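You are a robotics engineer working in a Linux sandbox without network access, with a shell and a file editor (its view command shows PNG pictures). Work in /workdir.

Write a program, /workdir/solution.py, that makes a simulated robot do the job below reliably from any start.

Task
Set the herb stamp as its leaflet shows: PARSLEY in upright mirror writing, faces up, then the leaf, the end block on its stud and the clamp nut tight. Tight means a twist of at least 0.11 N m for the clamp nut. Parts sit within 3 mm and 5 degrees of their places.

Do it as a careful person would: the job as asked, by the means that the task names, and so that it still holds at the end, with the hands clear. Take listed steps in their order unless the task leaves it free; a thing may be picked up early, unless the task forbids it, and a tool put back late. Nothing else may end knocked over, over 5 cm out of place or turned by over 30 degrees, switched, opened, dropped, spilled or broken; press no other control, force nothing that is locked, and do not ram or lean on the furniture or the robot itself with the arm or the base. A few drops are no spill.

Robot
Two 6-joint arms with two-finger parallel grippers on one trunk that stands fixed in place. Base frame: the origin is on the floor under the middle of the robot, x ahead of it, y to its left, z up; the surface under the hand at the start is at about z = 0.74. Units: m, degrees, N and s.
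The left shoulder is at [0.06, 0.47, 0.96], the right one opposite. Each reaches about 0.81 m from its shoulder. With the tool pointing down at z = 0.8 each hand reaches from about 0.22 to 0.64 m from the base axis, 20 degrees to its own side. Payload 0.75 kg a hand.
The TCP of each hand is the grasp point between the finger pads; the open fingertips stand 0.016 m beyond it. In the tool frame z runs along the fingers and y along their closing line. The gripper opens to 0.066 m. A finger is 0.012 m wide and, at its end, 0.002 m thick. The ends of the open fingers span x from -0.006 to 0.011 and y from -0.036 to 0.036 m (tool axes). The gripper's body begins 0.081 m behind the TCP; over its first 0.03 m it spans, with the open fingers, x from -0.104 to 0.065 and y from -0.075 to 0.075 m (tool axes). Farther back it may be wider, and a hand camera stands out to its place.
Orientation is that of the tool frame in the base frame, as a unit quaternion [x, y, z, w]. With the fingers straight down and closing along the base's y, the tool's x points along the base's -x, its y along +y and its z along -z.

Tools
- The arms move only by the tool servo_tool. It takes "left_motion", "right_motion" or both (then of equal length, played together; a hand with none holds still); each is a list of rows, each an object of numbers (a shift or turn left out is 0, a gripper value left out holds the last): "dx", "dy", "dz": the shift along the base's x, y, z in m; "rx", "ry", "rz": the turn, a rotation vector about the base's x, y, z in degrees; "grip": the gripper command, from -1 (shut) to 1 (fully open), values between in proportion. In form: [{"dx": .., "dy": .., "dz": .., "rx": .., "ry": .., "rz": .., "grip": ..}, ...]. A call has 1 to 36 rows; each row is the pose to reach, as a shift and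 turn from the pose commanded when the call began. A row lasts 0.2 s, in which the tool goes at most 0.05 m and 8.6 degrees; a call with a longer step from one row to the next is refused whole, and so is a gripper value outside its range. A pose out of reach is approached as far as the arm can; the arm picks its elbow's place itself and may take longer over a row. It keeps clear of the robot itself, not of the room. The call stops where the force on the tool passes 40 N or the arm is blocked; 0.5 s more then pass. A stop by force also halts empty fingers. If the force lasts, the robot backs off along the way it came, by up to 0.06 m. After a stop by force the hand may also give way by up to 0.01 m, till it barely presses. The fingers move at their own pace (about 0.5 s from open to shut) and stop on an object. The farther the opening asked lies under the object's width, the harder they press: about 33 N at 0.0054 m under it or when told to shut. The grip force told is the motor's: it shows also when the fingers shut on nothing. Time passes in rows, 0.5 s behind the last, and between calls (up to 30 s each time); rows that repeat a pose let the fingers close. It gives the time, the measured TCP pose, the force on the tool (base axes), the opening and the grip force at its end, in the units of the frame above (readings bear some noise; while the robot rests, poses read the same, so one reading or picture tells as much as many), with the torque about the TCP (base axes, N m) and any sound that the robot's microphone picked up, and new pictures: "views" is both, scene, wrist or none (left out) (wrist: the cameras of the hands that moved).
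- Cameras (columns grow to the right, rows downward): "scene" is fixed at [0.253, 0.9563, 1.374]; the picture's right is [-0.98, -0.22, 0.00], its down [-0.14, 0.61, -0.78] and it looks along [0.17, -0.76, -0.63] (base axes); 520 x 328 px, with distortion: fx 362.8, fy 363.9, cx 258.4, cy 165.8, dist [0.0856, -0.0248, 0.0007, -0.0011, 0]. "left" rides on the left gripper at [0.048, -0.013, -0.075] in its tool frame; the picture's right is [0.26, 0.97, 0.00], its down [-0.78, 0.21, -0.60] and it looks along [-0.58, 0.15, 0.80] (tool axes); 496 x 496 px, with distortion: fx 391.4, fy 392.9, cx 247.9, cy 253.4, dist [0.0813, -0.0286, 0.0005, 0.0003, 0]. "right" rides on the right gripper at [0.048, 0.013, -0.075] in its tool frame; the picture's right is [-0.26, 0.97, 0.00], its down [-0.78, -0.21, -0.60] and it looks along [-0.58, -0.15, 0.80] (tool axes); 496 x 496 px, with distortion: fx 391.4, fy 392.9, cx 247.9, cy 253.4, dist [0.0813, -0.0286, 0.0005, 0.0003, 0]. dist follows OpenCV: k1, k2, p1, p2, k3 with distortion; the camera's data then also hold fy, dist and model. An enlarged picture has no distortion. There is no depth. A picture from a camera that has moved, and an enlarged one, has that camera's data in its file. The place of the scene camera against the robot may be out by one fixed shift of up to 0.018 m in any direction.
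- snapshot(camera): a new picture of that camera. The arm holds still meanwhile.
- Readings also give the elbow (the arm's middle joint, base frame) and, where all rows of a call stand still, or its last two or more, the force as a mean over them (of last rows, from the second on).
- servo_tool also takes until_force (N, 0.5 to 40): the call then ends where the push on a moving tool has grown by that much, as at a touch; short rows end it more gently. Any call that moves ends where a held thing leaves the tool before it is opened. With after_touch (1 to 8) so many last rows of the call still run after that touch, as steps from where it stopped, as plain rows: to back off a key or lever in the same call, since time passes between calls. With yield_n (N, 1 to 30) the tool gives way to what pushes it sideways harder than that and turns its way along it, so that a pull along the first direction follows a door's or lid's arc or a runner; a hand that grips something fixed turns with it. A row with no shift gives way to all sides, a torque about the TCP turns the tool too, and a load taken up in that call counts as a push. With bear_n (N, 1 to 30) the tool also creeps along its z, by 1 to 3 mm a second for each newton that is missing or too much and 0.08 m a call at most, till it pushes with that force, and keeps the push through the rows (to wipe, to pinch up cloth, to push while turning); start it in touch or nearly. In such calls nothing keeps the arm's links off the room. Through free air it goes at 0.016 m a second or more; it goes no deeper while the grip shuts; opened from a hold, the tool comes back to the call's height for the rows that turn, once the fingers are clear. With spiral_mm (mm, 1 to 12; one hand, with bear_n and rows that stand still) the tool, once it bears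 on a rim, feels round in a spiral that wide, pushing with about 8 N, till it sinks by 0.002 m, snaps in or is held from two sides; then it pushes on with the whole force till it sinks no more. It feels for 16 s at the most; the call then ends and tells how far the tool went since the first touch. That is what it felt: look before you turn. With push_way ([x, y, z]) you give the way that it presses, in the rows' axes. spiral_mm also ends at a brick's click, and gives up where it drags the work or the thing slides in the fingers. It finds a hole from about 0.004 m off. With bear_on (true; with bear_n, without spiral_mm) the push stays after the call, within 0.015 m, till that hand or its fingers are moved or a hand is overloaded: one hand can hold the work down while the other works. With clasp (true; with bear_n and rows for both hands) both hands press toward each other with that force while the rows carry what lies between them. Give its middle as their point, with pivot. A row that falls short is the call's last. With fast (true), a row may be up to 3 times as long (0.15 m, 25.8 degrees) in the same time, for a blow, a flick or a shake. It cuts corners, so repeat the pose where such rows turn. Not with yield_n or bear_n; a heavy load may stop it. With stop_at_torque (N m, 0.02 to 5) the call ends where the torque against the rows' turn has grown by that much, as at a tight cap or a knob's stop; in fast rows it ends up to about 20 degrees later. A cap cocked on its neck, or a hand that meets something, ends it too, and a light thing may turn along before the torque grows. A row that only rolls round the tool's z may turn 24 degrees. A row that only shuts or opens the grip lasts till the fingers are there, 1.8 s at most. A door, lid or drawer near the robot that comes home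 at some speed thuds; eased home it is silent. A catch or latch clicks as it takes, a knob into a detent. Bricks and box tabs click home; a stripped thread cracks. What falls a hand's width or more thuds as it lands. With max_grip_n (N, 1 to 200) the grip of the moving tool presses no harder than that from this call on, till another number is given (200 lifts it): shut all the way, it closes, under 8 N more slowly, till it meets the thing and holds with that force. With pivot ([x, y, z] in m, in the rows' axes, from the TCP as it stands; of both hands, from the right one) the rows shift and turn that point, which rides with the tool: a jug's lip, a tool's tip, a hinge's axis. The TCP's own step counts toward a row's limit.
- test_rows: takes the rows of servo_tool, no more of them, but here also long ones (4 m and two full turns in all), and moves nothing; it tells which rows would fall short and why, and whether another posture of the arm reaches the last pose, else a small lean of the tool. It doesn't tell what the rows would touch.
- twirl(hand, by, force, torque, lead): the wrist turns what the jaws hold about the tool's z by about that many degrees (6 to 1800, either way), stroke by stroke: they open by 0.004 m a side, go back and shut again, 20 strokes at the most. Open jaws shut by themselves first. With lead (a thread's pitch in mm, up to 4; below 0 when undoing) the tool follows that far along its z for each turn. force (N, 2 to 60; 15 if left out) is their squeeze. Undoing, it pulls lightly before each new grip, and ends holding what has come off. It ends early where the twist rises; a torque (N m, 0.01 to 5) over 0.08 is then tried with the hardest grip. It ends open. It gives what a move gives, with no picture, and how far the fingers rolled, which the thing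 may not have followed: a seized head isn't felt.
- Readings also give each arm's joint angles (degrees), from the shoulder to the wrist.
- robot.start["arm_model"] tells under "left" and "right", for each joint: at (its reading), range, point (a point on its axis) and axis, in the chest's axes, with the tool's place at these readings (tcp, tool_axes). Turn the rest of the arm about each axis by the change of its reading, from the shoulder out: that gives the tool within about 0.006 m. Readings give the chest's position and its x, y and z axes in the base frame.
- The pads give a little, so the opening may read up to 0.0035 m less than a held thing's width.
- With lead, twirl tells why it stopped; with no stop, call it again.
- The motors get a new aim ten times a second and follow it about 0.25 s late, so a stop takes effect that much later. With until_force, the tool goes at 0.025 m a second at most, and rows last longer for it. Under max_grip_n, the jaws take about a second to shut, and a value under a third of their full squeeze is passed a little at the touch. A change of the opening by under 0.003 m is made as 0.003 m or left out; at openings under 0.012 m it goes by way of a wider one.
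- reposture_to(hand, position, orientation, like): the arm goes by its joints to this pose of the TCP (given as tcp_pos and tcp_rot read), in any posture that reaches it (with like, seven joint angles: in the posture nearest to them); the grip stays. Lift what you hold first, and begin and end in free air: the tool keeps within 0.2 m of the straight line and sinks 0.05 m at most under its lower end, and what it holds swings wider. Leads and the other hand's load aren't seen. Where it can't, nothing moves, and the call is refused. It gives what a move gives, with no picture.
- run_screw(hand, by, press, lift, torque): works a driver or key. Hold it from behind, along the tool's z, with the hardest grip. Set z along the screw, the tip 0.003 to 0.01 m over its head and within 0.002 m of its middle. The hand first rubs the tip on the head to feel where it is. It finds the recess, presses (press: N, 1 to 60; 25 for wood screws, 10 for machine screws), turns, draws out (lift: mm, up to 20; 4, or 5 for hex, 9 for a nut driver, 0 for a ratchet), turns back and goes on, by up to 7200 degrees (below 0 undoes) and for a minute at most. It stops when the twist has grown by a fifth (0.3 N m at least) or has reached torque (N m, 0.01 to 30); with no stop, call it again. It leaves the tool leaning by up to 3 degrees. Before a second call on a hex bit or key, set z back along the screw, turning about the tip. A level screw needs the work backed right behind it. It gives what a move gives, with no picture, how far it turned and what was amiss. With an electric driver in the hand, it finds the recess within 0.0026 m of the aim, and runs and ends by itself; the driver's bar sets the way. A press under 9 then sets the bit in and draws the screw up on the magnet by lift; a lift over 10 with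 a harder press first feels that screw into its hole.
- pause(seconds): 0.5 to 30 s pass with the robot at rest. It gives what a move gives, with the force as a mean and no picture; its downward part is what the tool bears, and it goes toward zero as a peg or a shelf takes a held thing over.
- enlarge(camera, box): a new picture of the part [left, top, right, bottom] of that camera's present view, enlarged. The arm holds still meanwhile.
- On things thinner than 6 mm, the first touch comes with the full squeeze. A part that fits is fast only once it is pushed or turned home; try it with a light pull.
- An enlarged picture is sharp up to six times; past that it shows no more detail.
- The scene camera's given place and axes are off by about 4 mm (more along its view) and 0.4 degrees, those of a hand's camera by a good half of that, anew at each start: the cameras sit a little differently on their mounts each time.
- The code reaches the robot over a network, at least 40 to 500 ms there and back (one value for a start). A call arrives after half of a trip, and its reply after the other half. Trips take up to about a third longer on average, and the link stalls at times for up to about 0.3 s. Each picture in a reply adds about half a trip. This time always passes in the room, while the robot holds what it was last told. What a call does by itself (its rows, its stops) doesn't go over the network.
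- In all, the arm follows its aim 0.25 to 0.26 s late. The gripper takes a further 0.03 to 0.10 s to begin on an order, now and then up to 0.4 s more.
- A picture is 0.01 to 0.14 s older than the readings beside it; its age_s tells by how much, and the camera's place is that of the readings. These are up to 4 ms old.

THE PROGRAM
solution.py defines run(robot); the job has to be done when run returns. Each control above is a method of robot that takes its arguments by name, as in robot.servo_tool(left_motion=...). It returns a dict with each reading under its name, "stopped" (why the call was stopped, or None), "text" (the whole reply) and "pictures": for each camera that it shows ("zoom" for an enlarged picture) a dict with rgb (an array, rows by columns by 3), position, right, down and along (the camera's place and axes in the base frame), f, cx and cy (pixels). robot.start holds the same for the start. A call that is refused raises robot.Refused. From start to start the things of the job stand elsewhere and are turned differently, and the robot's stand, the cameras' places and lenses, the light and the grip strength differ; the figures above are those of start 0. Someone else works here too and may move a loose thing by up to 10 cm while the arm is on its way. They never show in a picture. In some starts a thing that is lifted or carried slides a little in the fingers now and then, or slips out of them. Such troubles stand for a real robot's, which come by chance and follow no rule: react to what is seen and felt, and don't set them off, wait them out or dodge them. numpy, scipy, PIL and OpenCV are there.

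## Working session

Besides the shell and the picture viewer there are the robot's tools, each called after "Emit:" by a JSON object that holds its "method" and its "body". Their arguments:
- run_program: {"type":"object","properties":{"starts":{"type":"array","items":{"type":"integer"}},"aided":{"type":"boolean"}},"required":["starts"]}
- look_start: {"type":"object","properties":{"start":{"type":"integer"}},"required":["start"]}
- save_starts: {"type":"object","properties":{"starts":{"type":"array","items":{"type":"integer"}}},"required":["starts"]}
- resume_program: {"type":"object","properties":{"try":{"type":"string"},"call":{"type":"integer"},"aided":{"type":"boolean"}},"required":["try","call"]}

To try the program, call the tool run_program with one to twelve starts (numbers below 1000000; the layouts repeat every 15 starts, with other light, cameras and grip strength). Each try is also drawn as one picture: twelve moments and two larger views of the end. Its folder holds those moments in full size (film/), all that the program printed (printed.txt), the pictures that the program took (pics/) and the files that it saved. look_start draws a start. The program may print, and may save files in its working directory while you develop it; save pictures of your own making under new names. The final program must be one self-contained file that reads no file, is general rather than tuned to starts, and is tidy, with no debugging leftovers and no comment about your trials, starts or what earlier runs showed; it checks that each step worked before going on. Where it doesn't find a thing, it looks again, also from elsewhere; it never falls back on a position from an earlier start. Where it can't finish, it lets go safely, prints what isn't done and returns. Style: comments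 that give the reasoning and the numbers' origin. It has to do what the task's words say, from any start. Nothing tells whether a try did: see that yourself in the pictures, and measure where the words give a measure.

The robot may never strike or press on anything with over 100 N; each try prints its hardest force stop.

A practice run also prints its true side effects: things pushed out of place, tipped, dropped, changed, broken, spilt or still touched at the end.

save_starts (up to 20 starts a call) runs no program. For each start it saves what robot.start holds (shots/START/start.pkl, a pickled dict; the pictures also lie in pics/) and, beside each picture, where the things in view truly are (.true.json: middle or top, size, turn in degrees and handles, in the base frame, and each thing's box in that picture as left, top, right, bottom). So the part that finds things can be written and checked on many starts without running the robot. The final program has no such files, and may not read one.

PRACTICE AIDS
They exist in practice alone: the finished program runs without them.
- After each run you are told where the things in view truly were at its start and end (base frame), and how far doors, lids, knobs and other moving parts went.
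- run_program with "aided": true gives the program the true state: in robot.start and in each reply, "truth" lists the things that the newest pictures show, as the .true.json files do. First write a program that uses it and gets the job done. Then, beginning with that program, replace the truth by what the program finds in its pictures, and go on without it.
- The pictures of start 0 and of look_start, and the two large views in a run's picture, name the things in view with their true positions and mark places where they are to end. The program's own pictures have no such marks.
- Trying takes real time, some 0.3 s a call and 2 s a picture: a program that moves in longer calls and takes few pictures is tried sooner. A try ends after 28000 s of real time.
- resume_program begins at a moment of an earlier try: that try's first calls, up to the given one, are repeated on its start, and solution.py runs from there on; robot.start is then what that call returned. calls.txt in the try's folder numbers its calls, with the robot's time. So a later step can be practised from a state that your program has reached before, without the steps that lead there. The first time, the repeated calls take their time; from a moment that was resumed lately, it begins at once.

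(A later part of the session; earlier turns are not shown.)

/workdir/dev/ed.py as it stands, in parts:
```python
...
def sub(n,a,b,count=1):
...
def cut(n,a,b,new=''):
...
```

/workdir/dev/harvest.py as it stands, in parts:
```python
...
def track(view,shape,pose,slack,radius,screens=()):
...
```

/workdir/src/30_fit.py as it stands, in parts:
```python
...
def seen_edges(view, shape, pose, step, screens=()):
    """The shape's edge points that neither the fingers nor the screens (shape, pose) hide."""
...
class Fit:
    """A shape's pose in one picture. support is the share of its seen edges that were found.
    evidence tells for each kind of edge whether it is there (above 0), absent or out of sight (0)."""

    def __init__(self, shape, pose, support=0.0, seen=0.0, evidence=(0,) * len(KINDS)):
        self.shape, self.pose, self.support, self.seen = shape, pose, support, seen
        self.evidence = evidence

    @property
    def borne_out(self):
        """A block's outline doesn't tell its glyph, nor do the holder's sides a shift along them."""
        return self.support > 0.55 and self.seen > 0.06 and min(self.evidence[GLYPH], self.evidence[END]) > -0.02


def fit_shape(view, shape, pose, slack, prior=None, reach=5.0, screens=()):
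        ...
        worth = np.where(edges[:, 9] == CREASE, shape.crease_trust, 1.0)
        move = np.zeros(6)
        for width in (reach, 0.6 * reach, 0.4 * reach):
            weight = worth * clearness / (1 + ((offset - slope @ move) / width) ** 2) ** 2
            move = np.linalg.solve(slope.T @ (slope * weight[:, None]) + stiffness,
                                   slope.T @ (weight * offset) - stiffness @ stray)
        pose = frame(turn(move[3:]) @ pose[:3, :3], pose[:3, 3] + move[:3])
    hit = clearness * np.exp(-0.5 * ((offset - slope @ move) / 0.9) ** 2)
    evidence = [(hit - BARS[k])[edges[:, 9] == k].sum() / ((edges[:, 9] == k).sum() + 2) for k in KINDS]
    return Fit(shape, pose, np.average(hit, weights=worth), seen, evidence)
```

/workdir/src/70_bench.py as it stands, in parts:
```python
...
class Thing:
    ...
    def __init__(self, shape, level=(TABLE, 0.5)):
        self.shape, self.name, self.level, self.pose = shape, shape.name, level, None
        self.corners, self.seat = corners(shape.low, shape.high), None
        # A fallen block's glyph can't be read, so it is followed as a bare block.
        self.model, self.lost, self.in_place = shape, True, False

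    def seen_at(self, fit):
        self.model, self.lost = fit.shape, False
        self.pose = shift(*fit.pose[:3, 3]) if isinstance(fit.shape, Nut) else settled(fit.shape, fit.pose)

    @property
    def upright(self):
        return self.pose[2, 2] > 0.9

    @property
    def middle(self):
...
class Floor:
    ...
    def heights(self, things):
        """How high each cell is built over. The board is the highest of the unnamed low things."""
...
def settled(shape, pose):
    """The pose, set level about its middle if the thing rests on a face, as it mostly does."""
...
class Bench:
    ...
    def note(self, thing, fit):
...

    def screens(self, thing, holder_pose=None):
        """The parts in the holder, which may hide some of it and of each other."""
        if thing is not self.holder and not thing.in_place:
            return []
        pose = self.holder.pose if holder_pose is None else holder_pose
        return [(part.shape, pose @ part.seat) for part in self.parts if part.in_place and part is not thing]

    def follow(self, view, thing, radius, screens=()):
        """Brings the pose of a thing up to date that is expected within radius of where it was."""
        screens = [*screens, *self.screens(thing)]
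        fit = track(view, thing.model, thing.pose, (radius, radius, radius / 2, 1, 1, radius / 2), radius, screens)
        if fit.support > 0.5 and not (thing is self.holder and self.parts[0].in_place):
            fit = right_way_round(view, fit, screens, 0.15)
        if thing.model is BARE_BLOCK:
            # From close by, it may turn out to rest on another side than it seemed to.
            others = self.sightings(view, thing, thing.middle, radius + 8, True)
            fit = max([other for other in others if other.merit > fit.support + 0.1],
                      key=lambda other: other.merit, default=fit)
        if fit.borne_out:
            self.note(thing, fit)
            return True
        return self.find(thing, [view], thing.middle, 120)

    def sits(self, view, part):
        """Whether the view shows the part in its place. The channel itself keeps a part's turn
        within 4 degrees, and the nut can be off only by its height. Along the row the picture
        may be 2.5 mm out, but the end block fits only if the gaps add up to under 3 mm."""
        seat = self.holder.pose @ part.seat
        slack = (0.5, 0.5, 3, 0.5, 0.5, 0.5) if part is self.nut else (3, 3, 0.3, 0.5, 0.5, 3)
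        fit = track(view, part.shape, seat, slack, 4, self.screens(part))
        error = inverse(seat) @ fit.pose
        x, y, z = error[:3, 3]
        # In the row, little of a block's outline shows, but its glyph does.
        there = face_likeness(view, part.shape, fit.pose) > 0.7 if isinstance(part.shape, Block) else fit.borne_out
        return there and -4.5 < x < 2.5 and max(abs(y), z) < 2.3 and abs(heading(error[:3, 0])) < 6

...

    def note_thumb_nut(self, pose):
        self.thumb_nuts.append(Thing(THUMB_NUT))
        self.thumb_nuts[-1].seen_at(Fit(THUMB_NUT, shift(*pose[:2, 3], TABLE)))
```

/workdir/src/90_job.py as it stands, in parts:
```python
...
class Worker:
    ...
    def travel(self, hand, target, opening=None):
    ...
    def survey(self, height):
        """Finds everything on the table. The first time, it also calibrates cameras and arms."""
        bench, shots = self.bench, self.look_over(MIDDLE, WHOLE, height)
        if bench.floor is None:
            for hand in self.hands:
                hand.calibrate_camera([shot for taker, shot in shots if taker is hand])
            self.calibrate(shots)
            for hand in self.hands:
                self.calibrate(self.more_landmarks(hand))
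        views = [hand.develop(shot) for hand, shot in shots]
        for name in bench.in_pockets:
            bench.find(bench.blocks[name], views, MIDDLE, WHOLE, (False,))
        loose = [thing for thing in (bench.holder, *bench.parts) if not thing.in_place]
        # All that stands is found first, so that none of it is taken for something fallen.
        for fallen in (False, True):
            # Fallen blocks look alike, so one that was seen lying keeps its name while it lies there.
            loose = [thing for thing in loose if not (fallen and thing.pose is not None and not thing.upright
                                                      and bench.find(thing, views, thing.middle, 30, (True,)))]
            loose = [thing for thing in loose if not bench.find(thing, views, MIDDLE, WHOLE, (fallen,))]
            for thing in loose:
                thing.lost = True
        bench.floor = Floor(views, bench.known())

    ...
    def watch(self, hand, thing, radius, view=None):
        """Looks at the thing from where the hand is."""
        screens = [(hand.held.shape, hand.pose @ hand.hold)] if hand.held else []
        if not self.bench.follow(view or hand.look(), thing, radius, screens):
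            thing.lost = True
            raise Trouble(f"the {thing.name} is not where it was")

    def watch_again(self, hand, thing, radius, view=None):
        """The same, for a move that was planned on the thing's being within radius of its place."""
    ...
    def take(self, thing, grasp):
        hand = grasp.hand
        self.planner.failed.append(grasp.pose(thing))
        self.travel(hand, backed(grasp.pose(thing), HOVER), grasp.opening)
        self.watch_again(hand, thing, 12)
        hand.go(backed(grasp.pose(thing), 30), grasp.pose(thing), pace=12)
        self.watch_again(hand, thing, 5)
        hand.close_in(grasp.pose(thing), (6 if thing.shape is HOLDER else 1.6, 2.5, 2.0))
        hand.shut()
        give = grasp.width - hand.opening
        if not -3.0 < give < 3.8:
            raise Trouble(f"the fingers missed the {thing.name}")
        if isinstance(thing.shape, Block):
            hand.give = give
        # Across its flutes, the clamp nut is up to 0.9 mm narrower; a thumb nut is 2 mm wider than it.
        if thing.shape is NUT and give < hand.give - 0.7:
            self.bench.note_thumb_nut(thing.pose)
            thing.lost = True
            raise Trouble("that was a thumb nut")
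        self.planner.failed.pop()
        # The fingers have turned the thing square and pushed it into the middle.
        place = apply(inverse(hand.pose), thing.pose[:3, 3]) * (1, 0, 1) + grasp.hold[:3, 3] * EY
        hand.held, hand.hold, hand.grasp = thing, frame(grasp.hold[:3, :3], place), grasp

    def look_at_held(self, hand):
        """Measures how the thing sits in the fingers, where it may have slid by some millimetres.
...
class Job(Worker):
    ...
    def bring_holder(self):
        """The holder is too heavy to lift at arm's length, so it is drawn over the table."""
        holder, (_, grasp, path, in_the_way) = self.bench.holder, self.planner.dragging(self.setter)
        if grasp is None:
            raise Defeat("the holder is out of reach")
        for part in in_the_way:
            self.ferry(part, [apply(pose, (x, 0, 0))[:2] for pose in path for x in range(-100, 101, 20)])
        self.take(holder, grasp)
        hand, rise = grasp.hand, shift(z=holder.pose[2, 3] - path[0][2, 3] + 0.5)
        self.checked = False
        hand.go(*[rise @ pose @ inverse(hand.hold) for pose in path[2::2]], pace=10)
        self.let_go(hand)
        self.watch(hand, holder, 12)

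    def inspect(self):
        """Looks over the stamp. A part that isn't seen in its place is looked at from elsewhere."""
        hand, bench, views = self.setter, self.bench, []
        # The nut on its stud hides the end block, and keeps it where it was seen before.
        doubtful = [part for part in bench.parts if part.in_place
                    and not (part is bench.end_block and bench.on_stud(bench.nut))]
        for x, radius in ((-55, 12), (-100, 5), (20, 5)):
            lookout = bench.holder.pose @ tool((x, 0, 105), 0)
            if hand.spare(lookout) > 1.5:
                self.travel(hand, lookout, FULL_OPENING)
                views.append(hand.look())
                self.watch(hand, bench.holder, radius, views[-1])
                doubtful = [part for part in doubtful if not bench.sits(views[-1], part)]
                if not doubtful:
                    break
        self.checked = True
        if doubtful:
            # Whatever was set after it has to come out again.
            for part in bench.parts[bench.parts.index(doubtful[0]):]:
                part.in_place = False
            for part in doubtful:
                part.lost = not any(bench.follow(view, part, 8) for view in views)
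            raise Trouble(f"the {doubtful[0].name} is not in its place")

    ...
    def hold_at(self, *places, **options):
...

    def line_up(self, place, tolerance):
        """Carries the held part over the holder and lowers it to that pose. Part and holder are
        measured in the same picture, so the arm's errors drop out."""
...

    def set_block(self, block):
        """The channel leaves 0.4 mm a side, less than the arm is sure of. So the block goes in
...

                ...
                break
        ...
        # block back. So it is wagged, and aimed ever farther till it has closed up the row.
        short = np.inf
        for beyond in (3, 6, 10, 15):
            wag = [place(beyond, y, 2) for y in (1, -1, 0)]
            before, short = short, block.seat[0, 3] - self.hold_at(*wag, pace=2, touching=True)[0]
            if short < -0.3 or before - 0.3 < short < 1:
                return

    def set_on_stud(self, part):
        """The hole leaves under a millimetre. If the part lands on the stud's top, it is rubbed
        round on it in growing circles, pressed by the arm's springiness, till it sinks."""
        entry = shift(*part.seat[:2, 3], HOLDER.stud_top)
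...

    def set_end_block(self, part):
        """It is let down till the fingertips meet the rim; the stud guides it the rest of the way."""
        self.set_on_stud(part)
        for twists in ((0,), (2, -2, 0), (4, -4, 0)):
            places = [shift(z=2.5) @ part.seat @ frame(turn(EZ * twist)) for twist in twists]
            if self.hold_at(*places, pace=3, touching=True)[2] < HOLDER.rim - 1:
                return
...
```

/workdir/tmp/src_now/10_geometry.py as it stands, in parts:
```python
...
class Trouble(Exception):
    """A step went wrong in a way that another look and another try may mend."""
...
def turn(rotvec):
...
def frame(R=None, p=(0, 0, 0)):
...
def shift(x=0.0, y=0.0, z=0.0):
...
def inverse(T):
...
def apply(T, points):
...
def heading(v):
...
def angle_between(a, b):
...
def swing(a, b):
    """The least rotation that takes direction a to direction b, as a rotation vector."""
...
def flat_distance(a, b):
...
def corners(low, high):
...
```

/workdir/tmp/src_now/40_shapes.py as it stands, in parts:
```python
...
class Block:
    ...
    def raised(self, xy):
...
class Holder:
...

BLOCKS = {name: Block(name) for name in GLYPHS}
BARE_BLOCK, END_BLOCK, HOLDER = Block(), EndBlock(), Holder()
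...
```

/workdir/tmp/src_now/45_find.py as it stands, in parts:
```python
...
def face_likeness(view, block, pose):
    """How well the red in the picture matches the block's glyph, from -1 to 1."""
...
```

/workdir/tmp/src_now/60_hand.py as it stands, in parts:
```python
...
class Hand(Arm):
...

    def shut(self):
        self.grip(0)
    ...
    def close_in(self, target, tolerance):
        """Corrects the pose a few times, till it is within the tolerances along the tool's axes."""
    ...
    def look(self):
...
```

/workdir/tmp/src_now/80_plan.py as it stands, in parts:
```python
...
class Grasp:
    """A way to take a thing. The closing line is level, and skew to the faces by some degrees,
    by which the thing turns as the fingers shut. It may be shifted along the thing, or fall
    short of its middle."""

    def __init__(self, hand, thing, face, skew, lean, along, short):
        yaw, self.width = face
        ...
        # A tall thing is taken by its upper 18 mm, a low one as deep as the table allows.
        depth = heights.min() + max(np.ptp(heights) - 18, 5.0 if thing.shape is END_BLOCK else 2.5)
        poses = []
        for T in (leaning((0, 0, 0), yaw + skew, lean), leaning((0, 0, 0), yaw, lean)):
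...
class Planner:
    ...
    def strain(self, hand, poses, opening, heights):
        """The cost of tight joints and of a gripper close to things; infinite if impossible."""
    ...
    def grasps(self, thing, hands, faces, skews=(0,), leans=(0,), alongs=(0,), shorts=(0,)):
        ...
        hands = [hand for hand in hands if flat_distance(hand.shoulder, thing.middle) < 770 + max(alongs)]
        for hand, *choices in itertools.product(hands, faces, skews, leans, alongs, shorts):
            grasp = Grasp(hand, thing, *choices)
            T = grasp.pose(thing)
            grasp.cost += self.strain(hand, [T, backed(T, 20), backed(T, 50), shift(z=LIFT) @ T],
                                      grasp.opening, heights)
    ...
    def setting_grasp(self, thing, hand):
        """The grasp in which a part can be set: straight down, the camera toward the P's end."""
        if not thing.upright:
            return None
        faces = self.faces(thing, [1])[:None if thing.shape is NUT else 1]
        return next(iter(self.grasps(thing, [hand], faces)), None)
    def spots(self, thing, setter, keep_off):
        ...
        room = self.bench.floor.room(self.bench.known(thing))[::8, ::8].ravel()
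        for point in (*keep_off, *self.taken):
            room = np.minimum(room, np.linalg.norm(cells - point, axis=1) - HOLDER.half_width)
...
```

```bash
cd /workdir/dev && cat ed.py && cat > _e.py <<'EOF'
from ed import *
# --- evidence
sub('30','''        """A block's outline doesn't tell its glyph, nor do the holder's sides a shift along them."""
        return self.support > 0.55 and self.seen > 0.06 and min(self.evidence[GLYPH], self.evidence[END]) > -0.02
''','''        """A block's outline doesn't tell its glyph, nor do the holder's sides a shift along them."""
        telling = self.evidence[GLYPH] + self.evidence[END] + self.evidence[STUD]
        return self.support > 0.55 and self.seen > 0.06 and telling > -0.02
''')
sub('30','''    evidence = [(hit - BARS[k])[edges[:, 9] == k].sum() / ((edges[:, 9] == k).sum() + 2) for k in KINDS]
''','''    hits = [hit[edges[:, 9] == k] - BARS[k] for k in KINDS]
    evidence = [found.sum() / (len(found) + 2) * (len(found) > 3) for found in hits]
''')
# --- walls
sub('40','''BLOCKS = {name''','''class Wall:
    """One of the holder's long walls, as a thing that hides others."""

    def __init__(self, side):
        inner, outer = side * Holder.channel_half, side * Holder.half_width
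        self.low = np.array([-Holder.half_length, min(inner, outer), 0])
        self.high = np.array([Holder.half_length, max(inner, outer), Holder.rim])


BLOCKS = {name''')
sub('70','''        self.model, self.lost = fit.shape, False
        self.pose = shift(*fit.pose[:3, 3]) if isinstance(fit.shape, Nut) else settled(fit.shape, fit.pose)

    @property
    def upright(self):
        return self.pose[2, 2] > 0.9
''','''        self.model, self.lost, pose = fit.shape, False, fit.pose
        if isinstance(fit.shape, Nut):
            pose = frame(turn(swing(EZ, pose[:3, 2])), pose[:3, 3])
        self.pose = settled(fit.shape, pose)

    @property
    def upright(self):
        return self.pose[2, 2] > 0.9

    @property
    def plumb(self):
        return self.pose[2, 2] > 0.99
''')
sub('70','''        self.corners, self.seat = corners(shape.low, shape.high), None
''','''        # Its pose in the finished stamp, in the holder's axes, and how far it has stayed short of that.
        self.corners, self.seat, self.short = corners(shape.low, shape.high), None, 0.0
''')
cut('70','    def screens(self','    def follow(self','''    def at_holder(self, thing, margin):
        """Whether some of the thing is over the holder, or within the margin of it."""
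        if thing is self.holder or thing.pose is None or self.holder.pose is None:
            return False
        spots = apply(inverse(self.holder.pose), np.vstack([thing.box(), thing.middle]))
        return (np.abs(spots[:, :2]) < HOLDER.high[:2] + margin).all(1).any()

    def screens(self, thing, holder_pose=None):
        """What may hide some of the holder, or of a thing close to it."""
        if thing is not self.holder and not self.at_holder(thing, 25):
            return []
        pose = self.holder.pose if holder_pose is None else holder_pose
        others = [part for part in self.parts if part is not thing and not part.lost and self.at_holder(part, 0)]
        return ([(part.shape, pose @ part.seat if part.in_place else part.pose) for part in others]
                + [(Wall(side), pose) for side in (1, -1) if thing is not self.holder])

''')
cut('70','    def sits(self','    def note_thumb_nut','''    def error(self, view, part, radius, screens=()):
        """The part's pose in the axes of its seat, or None if the view doesn't show it there."""
        seat = self.holder.pose @ part.seat
        slack = (0.5, 0.5, 3, 0.5, 0.5, 0.5) if part is self.nut else (radius, radius, 0.3, 0.5, 0.5, 3)
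        fit = track(view, part.shape, seat, slack, radius + 1, [*screens, *self.screens(part)])
        # In the row, little of a block's outline shows, but its glyph does.
        there = face_likeness(view, part.shape, fit.pose) > 0.7 if isinstance(part.shape, Block) else fit.borne_out
        return inverse(seat) @ fit.pose if there else None

    def sits(self, view, part):
        """Whether the view shows the part in its place. The channel itself keeps a part's turn
        within 4 degrees, and the nut can be off only by its height. Along the row the picture
        may be 2.5 mm out, but the end block fits only if the gaps add up to under 3 mm."""
        if (error := self.error(view, part, 3)) is None:
            return False
        x, y, z = error[:3, 3]
        part.short = -x
        return -4.5 < x < 2.5 and max(abs(y), z) < 2.3 and abs(heading(error[:3, 0])) < 6

    def follow_row(self, view, radius, screens):
        """From over the channel the holder's ends are hidden, so its place along its length is
        taken from the last block in sight. Tells whether that block is there."""
        for block in self.parts[7::-1]:
            edges = block.in_place and seen_edges(view, block.shape, block.pose, 1.0, screens)[0]
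            if block.in_place and (edges[:, 9] == GLYPH).sum() > 35:
                if (error := self.error(view, block, radius, screens)) is None:
                    return False
                gaps = max(block.short - self.parts[0].short, 0)
                self.note(self.holder, Fit(HOLDER, self.holder.pose @ shift(x=error[0, 3] + gaps)))
                break
        return True

    def over_stud(self, nut):
        place = apply(inverse(self.holder.pose), nut.pose[:3, 3])
        return flat_distance(place, nut.seat[:3, 3]) < 8 and HOLDER.rim < place[2] < HOLDER.stud_top + 1

    def on_stud(self, nut):
        return self.over_stud(nut) and nut.plumb

    def stray(self, due):
        """A part, other than the one that is due, that lies in the holder or so close to it that
        the fingers would meet it. Those that were set last come out first."""
        return next((part for part in self.parts[::-1]
                     if part is not due and not part.in_place and self.at_holder(part, 8)), None)

''')
# --- grasps
sub('80','''    short of its middle."""

    def __init__(self, hand, thing, face, skew, lean, along, short):''','''    short of its middle. The fingertips stay above the ground."""

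    def __init__(self, thing, ground, hand, face, skew, lean, along, short):''')
sub('80','''        depth = heights.min() + max(np.ptp(heights) - 18, 5.0 if thing.shape is END_BLOCK else 2.5)
''','''        depth = max(heights.max() - 18, heights.min() + (5.0 if thing.shape is END_BLOCK else 2.5), ground + 3)
''')
sub('80','''        for hand, *choices in itertools.product(hands, faces, skews, leans, alongs, shorts):
            grasp = Grasp(hand, thing, *choices)
            T = grasp.pose(thing)
            grasp.cost += self.strain(hand, [T,''','''        ground = self.bench.holder.box()[:, 2].max() if self.bench.at_holder(thing, -6) else -np.inf
        for choices in itertools.product(hands, faces, skews, leans, alongs, shorts):
            grasp = Grasp(thing, ground, *choices)
            T = grasp.pose(thing)
            grasp.cost += self.strain(grasp.hand, [T,''')
sub('80','''        if not thing.upright:
            return None
        faces = self.faces(thing, [1])''','''        if not thing.plumb:
            return None
        faces = self.faces(thing, [1])''')
sub('80','''        for point in (*keep_off, *self.taken):''','''        for point in (*keep_off, *self.taken, *(T[:2, 3] for T in self.failed)):''')
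# --- job
sub('90','''        if thing.shape is NUT and give < hand.give - 0.7:''','''        if thing.shape is NUT and give < hand.give - 0.7 and not self.bench.at_holder(thing, 8):''')
sub('90','''and not (part is bench.end_block and bench.on_stud(bench.nut))]''','''and not (part is bench.end_block and bench.over_stud(bench.nut))]''')
cut('90','    def line_up(self','    def set_block','''    def watch_holder(self, radius):
        """Part and holder are measured in the same picture, so the arm's errors drop out."""
        hand, bench = self.setter, self.bench
        view = self.look_at_held(hand)
        self.watch_again(hand, bench.holder, radius, view)
        if isinstance(hand.held.shape, Block) and not bench.follow_row(view, radius, hand.screens):
            raise Trouble("the row is not where it was")

    def line_up(self, place, tolerance):
        """Carries the held part over the holder and lowers it to that pose."""
        hand, holder = self.setter, self.bench.holder
        self.travel(hand, hand.raised(holder.pose @ place @ inverse(hand.hold)))
        self.watch_holder(8)
        if angle_between(hand.hold[:3, 2], -EZ) > (6 if hand.held.shape is NUT else 14):
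            raise Trouble(f"the {hand.held.name} has turned in the fingers")
        self.hold_at(place, pace=12)
        self.watch_holder(3)
        hand.close_in(holder.pose @ place @ inverse(hand.hold), tolerance)

''')
cut('90','''        short = np.inf
''','    def set_on_stud','''        short = np.inf
        for beyond in (2, 4, 7, 11, 15):
            wag = [place(beyond, y, 2) for y in (1, -1, 0)]
            before, short = short, block.seat[0, 3] - self.hold_at(*wag, pace=2, touching=True)[0]
            if short < 0.2 or before - 0.3 < short < 1:
                break
        # A pressed row is a spring, which would throw the block over as the fingers open.
        self.hold_at(*[place(0, y, 0.5) for y in (0.7, -0.7, 0)], pace=2, touching=True)

''')
sub('90','''        screens = [(hand.held.shape, hand.pose @ hand.hold)] if hand.held else []
        if not self.bench.follow(view or hand.look(), thing, radius, screens):''','''        view = view or hand.look()
        if not self.bench.follow(view, thing, radius, hand.screens):''')
sub('60','''    def shut(self):''','''    @property
    def screens(self):
        """What the held thing hides from the camera."""
        return [(self.held.shape, self.pose @ self.hold)] if self.held else []

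    def shut(self):''')
sub('90','''            self.set_on_stud(part)
            part.pose, hand.held =''','''            self.set_on_stud(part)
            # The rubbing has left the joints strained, and the hand would creep up or down.
            hand.go(shift(z=-1) @ hand.pose)
            part.pose, hand.held =''')
sub('90','''        for hand in self.hands:
            thing = hand.held
            if thing and hand.empty:
                thing.pose, thing.lost, hand.held = hand.pose @ hand.hold, True, None
                self.checked = False
''','''        self.checked = False
        for hand in self.hands:
            thing = hand.held
            if thing and hand.empty:
                thing.pose, thing.lost, hand.held = hand.pose @ hand.hold, True, None
''')
EOF
python _e.py && grep -n "Grasp(" ../src/* *.py | head; grep -n "checked" ../src/90*
```

```text
import os; os.chdir('/workdir')
import glob
def P(n): return glob.glob('/workdir/src/%s*.py'%n)[0]
def sub(n,a,b,count=1):
    s=open(P(n)).read(); assert a in s,(n,a); open(P(n),'w').write(s.replace(a,b,count))
def cut(n,a,b,new=''):
    s=open(P(n)).read(); i=s.index(a); j=s.index(b,i+1) if b else len(s); open(P(n),'w').write(s[:i]+new+s[j:])
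../src/80_plan.py:135:            grasp = Grasp(thing, ground, *choices)
_e.py:120:            grasp = Grasp(hand, thing, *choices)
_e.py:124:            grasp = Grasp(thing, ground, *choices)
pl2.py:9:print(sorted({(g.hand.side,round(yaw_of(Grasp(g.hand,t,(yaw_of(g.pose(t))-g.skew,17),0,0,0,0).pose(t))),g.lean) for g in gs if abs(g.lean)>=25}))
pl2.py:13:        g=Grasp(h,t,face,0,lean,0,0); T=g.pose(t); q=h.backward(T); print(h.side,round(face[0]),lean,None if q is None else np.round(q),round(apply(T,BODY)[:,2].min()-TABLE),P.rightings(t,g)[0][0].round())
174:        self.setter, self.checked = None, False
203:        self.checked = False
223:        self.checked = True
319:        self.checked = False
392:        self.checked = False
409:        elif not self.checked:
427:        self.checked = False
```

```bash
cd /workdir; wc -l src/*; ls dev snap
```

```text
    87 src/10_geometry.py
   102 src/20_view.py
   165 src/30_fit.py
   148 src/40_shapes.py
   201 src/45_find.py
   213 src/50_arm.py
   179 src/60_hand.py
    56 src/65_calibrate.py
   313 src/70_bench.py
   274 src/80_plan.py
   479 src/90_job.py
  2217 total
dev:
__pycache__
_e.py
cal1.py
cal2.py
cal3.py
cal4.py
cmd1.py
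ctx.py
ed.py
err1.py
err2.py
ev1.py
ex.py
ex2.py
exp_trailer.py
fing.py
fits.py
g1.py
g2.py
g3.py
glyph_extract.py
glyph_poly.py
h1.py
harvest.py
hv.py
k1.py
kin.py
lag1.py
lag2.py
lag3.py
lag4.py
lag5.py
lag6.py
lag7.py
lib.py
mont.py
n1.py
pic.py
pl1.py
pl2.py
pl3.py
pl4.py
pl5.py
pl6.py
plot.py
pr.py
probe.py
rec.py
replay.py
s1.py
sm.sh
survey_solution.py
sv.py
sv10.py
sv11.py
sv12.py
sv13.py
sv14.py
sv2.py
sv3.py
sv4.py
sv5.py
sv6.py
sv7.py
sv8.py
sv9.py
sw1.py
t1.py
t2.py
t3.py
t4.py
t5.py
t6.py
t7.py
t8.py
tr.sh
trailer.py
tru.py
z1.py

snap:
src_030
src_031
src_032
```

```bash
cd /workdir; cat src/10_geometry* src/20_view* src/30_fit*
```

```text
import itertools

import cv2
import numpy as np
from scipy.spatial.transform import Rotation


class Trouble(Exception):
    """A step went wrong in a way that another look and another try may mend."""


class Defeat(Exception):
    """The job can't be finished."""


# ---------------------------------------------------------------------------------------------
# Geometry. Lengths are in millimetres and angles in degrees; poses are 4 x 4 matrices.
# ---------------------------------------------------------------------------------------------

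EX, EY, EZ = np.eye(3)
TABLE = 740.0


def unit(v):
    return v / np.maximum(np.linalg.norm(v, axis=-1, keepdims=True), 1e-12)


def turn(rotvec):
    return cv2.Rodrigues(np.radians(np.asarray(rotvec, float)))[0]


def rotvec_of(R):
    return Rotation.from_matrix(R).as_rotvec(degrees=True)


def frame(R=None, p=(0, 0, 0)):
    T = np.eye(4)
    if R is not None:
        T[:3, :3] = R
    T[:3, 3] = p
    return T


def shift(x=0.0, y=0.0, z=0.0):
    return frame(None, (x, y, z))


def inverse(T):
    return frame(T[:3, :3].T, -T[:3, :3].T @ T[:3, 3])


def apply(T, points):
    return np.asarray(points, float) @ T[:3, :3].T + T[:3, 3]


def wrap(angle):
    return (angle + 180.0) % 360.0 - 180.0


def heading(v):
    return np.degrees(np.arctan2(v[1], v[0]))


def angle_between(a, b):
    return np.degrees(np.arccos(np.clip(unit(a) @ unit(b), -1, 1)))


def swing(a, b):
    """The least rotation that takes direction a to direction b, as a rotation vector."""
    return unit(np.cross(a, b)) * angle_between(a, b)


def flat_distance(a, b):
    return float(np.hypot(a[0] - b[0], a[1] - b[1]))


def corners(low, high):
    return np.array(list(itertools.product(*zip(low, high))), float)


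def behind_box(points, eye, low, high):
    """Which points the box hides from the eye (all in the box's own axes)."""
    way = eye - points
    way = np.where(np.abs(way) < 1e-9, 1e-9, way)
    a, b = (np.asarray(low) - points) / way, (np.asarray(high) - points) / way
    enter, leave = np.minimum(a, b).max(1), np.maximum(a, b).min(1)
    return leave > np.maximum(enter, 0)


# ---------------------------------------------------------------------------------------------
# Pictures
# ---------------------------------------------------------------------------------------------

def blur(image, sigma):
    return cv2.GaussianBlur(image, (0, 0), sigma)


def disc(radius):
    return cv2.getStructuringElement(cv2.MORPH_ELLIPSE, (2 * int(radius) + 1,) * 2)


def ramp(x, zero, one):
    return np.clip((x - zero) / (one - zero), 0, 1).astype(np.float32)


def sample(image, uv):
    """The image's values at the places uv, of any shape (..., 2); zero outside it."""
    flat = np.asarray(uv, np.float32).reshape(-1, 2)
    count = len(flat)
    grid = np.resize(flat, (count // 1024 + 1, 1024, 2))
    values = cv2.remap(image, grid, None, cv2.INTER_LINEAR).reshape(-1, *image.shape[2:])
    return values[:count].reshape(np.shape(uv)[:-1] + image.shape[2:])


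def blobs(mask):
    """Each connected patch of the mask, as an array of its pixels (column, row)."""
    count, labels, stats, _ = cv2.connectedComponentsWithStats(mask.astype(np.uint8))
    for k in range(1, count):
        x, y, w, h = stats[k, :4]
        yield np.argwhere(labels[y:y + h, x:x + w] == k)[:, ::-1] + (x, y)


class View:
    """A white-balanced pinhole picture, its camera's pose, and where it shows the room."""

    def __init__(self, rgb, f, centre, pose, clear):
        self.rgb, self.f, self.centre, self.pose, self.clear = rgb, f, np.array(centre), pose, clear
        self.eye = pose[:3, 3]
        self.maps, self.blocks = {}, None

    def project(self, points):
        local = (np.asarray(points) - self.eye) @ self.pose[:3, :3]
        return self.f * local[..., :2] / np.maximum(local[..., 2:], 1.0) + self.centre

    def ray(self, uv):
        uv = (np.asarray(uv, float) - self.centre) / self.f
        return unit(np.concatenate([uv, np.ones_like(uv[..., :1])], -1) @ self.pose[:3, :3].T)

    def on_level(self, uv, z):
        """Where the rays through uv meet the height z."""
        way = self.ray(uv)
        return self.eye + way * (z - self.eye[2]) / np.minimum(way[..., 2:], -0.05)

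    def scale_at(self, point):
        """Pixels per millimetre."""
        return self.f / np.linalg.norm(point - self.eye)

    def shows(self, points):
        return sample(self.clear, self.project(points)) > 0.99

    def patch(self, point, radius, scale):
        """The view turned toward the point and cut to that radius, at so many pixels per mm."""
        axes = turn(swing(self.pose[:3, 2], point - self.eye)) @ self.pose[:3, :3]
        half = int(radius * scale)
        patch = View(None, scale * np.linalg.norm(point - self.eye), (half, half),
                     frame(axes, self.eye), None)
        lens = [np.array([[v.f, 0, v.centre[0]], [0, v.f, v.centre[1]], [0, 0, 1]])
                for v in (self, patch)]
        warp = lens[0] @ self.pose[:3, :3].T @ axes @ np.linalg.inv(lens[1])
        shrink = self.scale_at(point) / scale
        source = blur(self.rgb, 0.4 * shrink) if shrink > 1.5 else self.rgb
        size, flags = (2 * half + 1,) * 2, cv2.INTER_LINEAR | cv2.WARP_INVERSE_MAP
        patch.rgb = cv2.warpPerspective(source, warp, size, flags=flags,
                                        borderMode=cv2.BORDER_REPLICATE)
        patch.clear = cv2.warpPerspective(self.clear, warp, size, flags=flags)
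        return patch

    def map(self, stuff):
        """How much each pixel looks like "red", "wood", "brass" or "steel", from 0 to 1."""
        if not self.maps:
            r, g, b = np.log(blur(self.rgb, 0.7) + 10).transpose(2, 0, 1)
            self.maps = {"r-g": r - g, "g-b": g - b, "light": (r + g + b) / 3}
        if stuff not in self.maps:
            self.maps[stuff] = STUFFS[stuff](self.maps["r-g"], self.maps["g-b"], self.maps["light"])
        return self.maps[stuff]


def bleached(light):
    """Wood and brass that face a lamp lose their colour as they near white."""
    return np.maximum(light - 5.3, 0)


# Of the logarithms of red over green, green over blue, and brightness.
STUFFS = {
    "red": lambda rg, gb, light: ramp(rg - 0.7 * np.maximum(gb, 0), 0.15, 0.5),
    "wood": lambda rg, gb, light: ramp(rg + gb + 1.7 * bleached(light), 0.12, 0.4),
    "brass": lambda rg, gb, light: ramp(gb + 2.5 * bleached(light), 0.15, 0.6),
    "steel": lambda rg, gb, light: ramp(np.abs(rg) + np.abs(gb), 0.25, 0.1) * ramp(light, 5.4, 5.0),
}


# ---------------------------------------------------------------------------------------------
# Fitting a shape's edges to a picture
# ---------------------------------------------------------------------------------------------

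# An edge is the RIM of a thing against what lies behind it, a CREASE between two of its faces,
# the outline of a red GLYPH, the lip of a dark HOLE, the holder's STUD, or an END of the holder.
RIM, CREASE, GLYPH, HOLE, STUD, END = KINDS = range(6)
# For each kind, more than this share is found of edges that are there, and less of others.
BARS = (0.0, 0.0, 0.42, 0.42, 0.42, 0.33)
# Brightness and two colour differences; the latter count more, as shadows leave them alone.
CHANNELS = np.array([[0.33, 0.8, 0.0], [0.34, -0.8, 0.8], [0.33, 0.0, -0.8]], np.float32)


def edge_points(at, along, outward, kind):
    """Edges are held as rows of: place (3), direction (3), the way out of the thing (3), kind."""
    at = np.atleast_2d(at)
    columns = [np.broadcast_to(v, at.shape) for v in (at, along, outward)]
    return np.hstack(columns + [np.full((len(at), 1), kind)])


def line_edge(a, b, outward, kind, step):
    a, b = np.asarray(a, float), np.asarray(b, float)
    count = max(1, int(round(np.linalg.norm(b - a) / step)))
    share = (np.arange(count)[:, None] + 0.5) / count
    return edge_points(a + (b - a) * share, unit(b - a), outward, kind)


def box_edges(low, high, eye, step, rounding=0.0, trim=1.0):
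    """The edges of a box with rounded edges that the eye sees; trim spares the corners."""
    low, high = np.asarray(low, float), np.asarray(high, float)
    middle, half, axes, found = (low + high) / 2, (high - low) / 2, np.eye(3), []
    for k, si, sj in itertools.product(range(3), (-1, 1), (-1, 1)):
        i, j = (k + 1) % 3, (k + 2) % 3
        ni, nj = si * axes[i], sj * axes[j]
        core = middle + ni * (half[i] - rounding) + nj * (half[j] - rounding)
        facing = int((eye - core) @ ni > rounding) + int((eye - core) @ nj > rounding)
        if facing == 0:
            continue
        outward = unit(ni + nj)
        if facing == 1:
            graze = unit(np.cross(axes[k], eye - core))
            outward = graze * np.sign(graze @ outward)
        core, reach = core + rounding * outward, axes[k] * (half[k] - trim)
        found.append(line_edge(core - reach, core + reach, outward, (RIM, CREASE)[facing - 1], step))
    return np.vstack(found)


def circle_edge(centre, radius, kind, step):
    angle = np.linspace(0, 2 * np.pi, max(12, int(2 * np.pi * radius / step)), endpoint=False)
    outward = np.stack([np.cos(angle), np.sin(angle), 0 * angle], 1)
    return edge_points(centre + radius * outward, np.cross(EZ, outward), outward, kind)


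def cylinder_edges(x, radius, foot, top, bevel, eye, step):
    """The seen edges of an upright cylinder about (x, 0), looked at from above."""
    toward = (eye - (x, 0, 0)) * (1, 1, 0)
    lid, base = (circle_edge(np.array([x, 0, z]), radius, RIM, step) for z in (top, foot + bevel))
    lid[:, :3] -= bevel * lid[:, 6:9]
    near = lid[:, 6:9] @ toward > radius
    lid[near, 9] = CREASE
    # The foot often lies in shadow, so it counts no more than a crease.
    base[:, 9] = CREASE
    found = [lid, base[near]]
    if np.linalg.norm(toward) > 1.5 * radius:
        aside = np.degrees(np.arccos(radius / np.linalg.norm(toward)))
        for sign in (-1, 1):
            outward = turn(EZ * sign * aside) @ unit(toward)
            side = radius * outward + (x, 0, 0)
            found.append(line_edge(side + EZ * foot, side + EZ * top, outward, CREASE, step))
    return np.vstack(found)


def edges_in_picture(view, pose, edges):
    """Places in the room, places in the picture, and outward unit normals in the picture."""
    points = apply(pose, edges[:, :3])
    uv = view.project(points)
    along = view.project(points + 0.1 * edges[:, 3:6] @ pose[:3, :3].T) - uv
    outward = view.project(points + 0.1 * edges[:, 6:9] @ pose[:3, :3].T) - uv
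    normal = unit(along[:, ::-1] * (1, -1))
    normal *= np.where((normal * outward).sum(1) < 0, -1, 1)[:, None]
    return points, uv, normal


def seen_edges(view, shape, pose, step, screens=()):
    """The shape's edge points that neither the fingers nor the screens (shape, pose) hide."""
    edges = shape.edges(apply(inverse(pose), view.eye), step)
    points = apply(pose, edges[:, :3])
    seen = view.shows(points)
    # Little shows of the holder's end behind a block, and that is easily taken for the block's edge.
    margin = np.where(edges[:, 9:] == END, 2.5, 0.4)
    for other, other_pose in screens:
        back = inverse(other_pose)
        seen &= ~behind_box(apply(back, points), apply(back, view.eye), other.low - margin, other.high + margin)
    return edges[seen], float(seen.mean())


def find_steps(view, uv, normal, kind, reach):
    """Along each normal, the offset in pixels to the likeliest colour step, and its clearness."""
    offsets = np.arange(-np.ceil(reach) - 1.5, np.ceil(reach) + 1.51, 0.5)
    spots = uv[:, None] + offsets[:, None] * normal[:, None]
    beside = normal[:, None, ::-1] * (1, -1)
    profile = sum(sample(view.rgb, spots + k * beside) for k in (-1.5, 0, 1.5)) / 3
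    change = (profile[:, 4:] - profile[:, :-4]) / (profile.mean((1, 2))[:, None, None] + 20)
    offsets = offsets[2:-2]
    strength = np.linalg.norm(change @ CHANNELS, axis=2)
    strength[kind == GLYPH] = np.maximum(change[kind == GLYPH, :, 1], 0)
    strength[kind == HOLE] = np.maximum(change[kind == HOLE].mean(2), 0)
    strength *= sample(view.clear, spots[:, 2:-2]) > 0.5
    left, mid, right = strength[:, :-2], strength[:, 1:-1], strength[:, 2:]
    merit = (mid >= left) * (mid > right) * mid / (mid + 0.25)
    best = np.argmax(merit * np.exp(-0.7 * (offsets[1:-1] / reach) ** 2), axis=1)
    left, mid, right, merit = (v[np.arange(len(uv)), best] for v in (left, mid, right, merit))
    nudge = 0.25 * (left - right) / np.minimum(left - 2 * mid + right, -1e-6)
    return offsets[1:-1][best] + np.clip(nudge, -0.3, 0.3), ramp(mid, 0.02, 0.15) * (merit > 0)


class Fit:
    """A shape's pose in one picture. support is the share of its seen edges that were found.
    evidence tells for each kind of edge whether it is there (above 0), absent or out of sight (0)."""

    def __init__(self, shape, pose, support=0.0, seen=0.0, evidence=(0,) * len(KINDS)):
        self.shape, self.pose, self.support, self.seen = shape, pose, support, seen
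        self.evidence = evidence

    @property
    def borne_out(self):
        """A block's outline doesn't tell its glyph, nor do the holder's sides a shift along them."""
        telling = self.evidence[GLYPH] + self.evidence[END] + self.evidence[STUD]
        return self.support > 0.55 and self.seen > 0.06 and telling > -0.02


def fit_shape(view, shape, pose, slack, prior=None, reach=5.0, screens=()):
    """Moves the pose till the shape's edges lie on the picture's.

    slack is how far the pose may stray from the prior, as standard deviations along and about
    the base axes (6 numbers), or as a whole covariance matrix."""
    prior = pose if prior is None else prior
    slack = np.asarray(slack, float)
    stiffness = np.linalg.inv(slack if slack.ndim == 2 else np.diag(slack ** 2))
    step = max(shape.step, 3.0 / view.scale_at(pose[:3, 3]))
    for reach in (reach, reach, 0.6 * reach + 0.8, 0.3 * reach + 1.4, 2.0, 2.0):
        edges, seen = seen_edges(view, shape, pose, step, screens)
        if len(edges) < 12:
            return Fit(shape, pose)
        points, uv, normal = edges_in_picture(view, pose, edges)
        offset, clearness = find_steps(view, uv, normal, edges[:, 9], reach)
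        # How each point's offset changes as the shape shifts and turns about its own origin.
        push = np.stack([((view.project(points + 0.1 * e) - uv) * normal).sum(1) * 10
                         for e in (EX, EY, EZ)], 1)
        slope = np.hstack([push, np.radians(np.cross(points - pose[:3, 3], push))])
        stray = np.r_[pose[:3, 3] - prior[:3, 3], rotvec_of(pose[:3, :3] @ prior[:3, :3].T)]
        # Neighbouring points share their errors, so each counts as if it were a pixel uncertain.
        worth = np.where(edges[:, 9] == CREASE, shape.crease_trust, 1.0)
        move = np.zeros(6)
        for width in (reach, 0.6 * reach, 0.4 * reach):
            weight = worth * clearness / (1 + ((offset - slope @ move) / width) ** 2) ** 2
            move = np.linalg.solve(slope.T @ (slope * weight[:, None]) + stiffness,
                                   slope.T @ (weight * offset) - stiffness @ stray)
        pose = frame(turn(move[3:]) @ pose[:3, :3], pose[:3, 3] + move[:3])
    hit = clearness * np.exp(-0.5 * ((offset - slope @ move) / 0.9) ** 2)
    hits = [hit[edges[:, 9] == k] - BARS[k] for k in KINDS]
    evidence = [found.sum() / (len(found) + 2) * (len(found) > 3) for found in hits]
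    return Fit(shape, pose, np.average(hit, weights=worth), seen, evidence)
```

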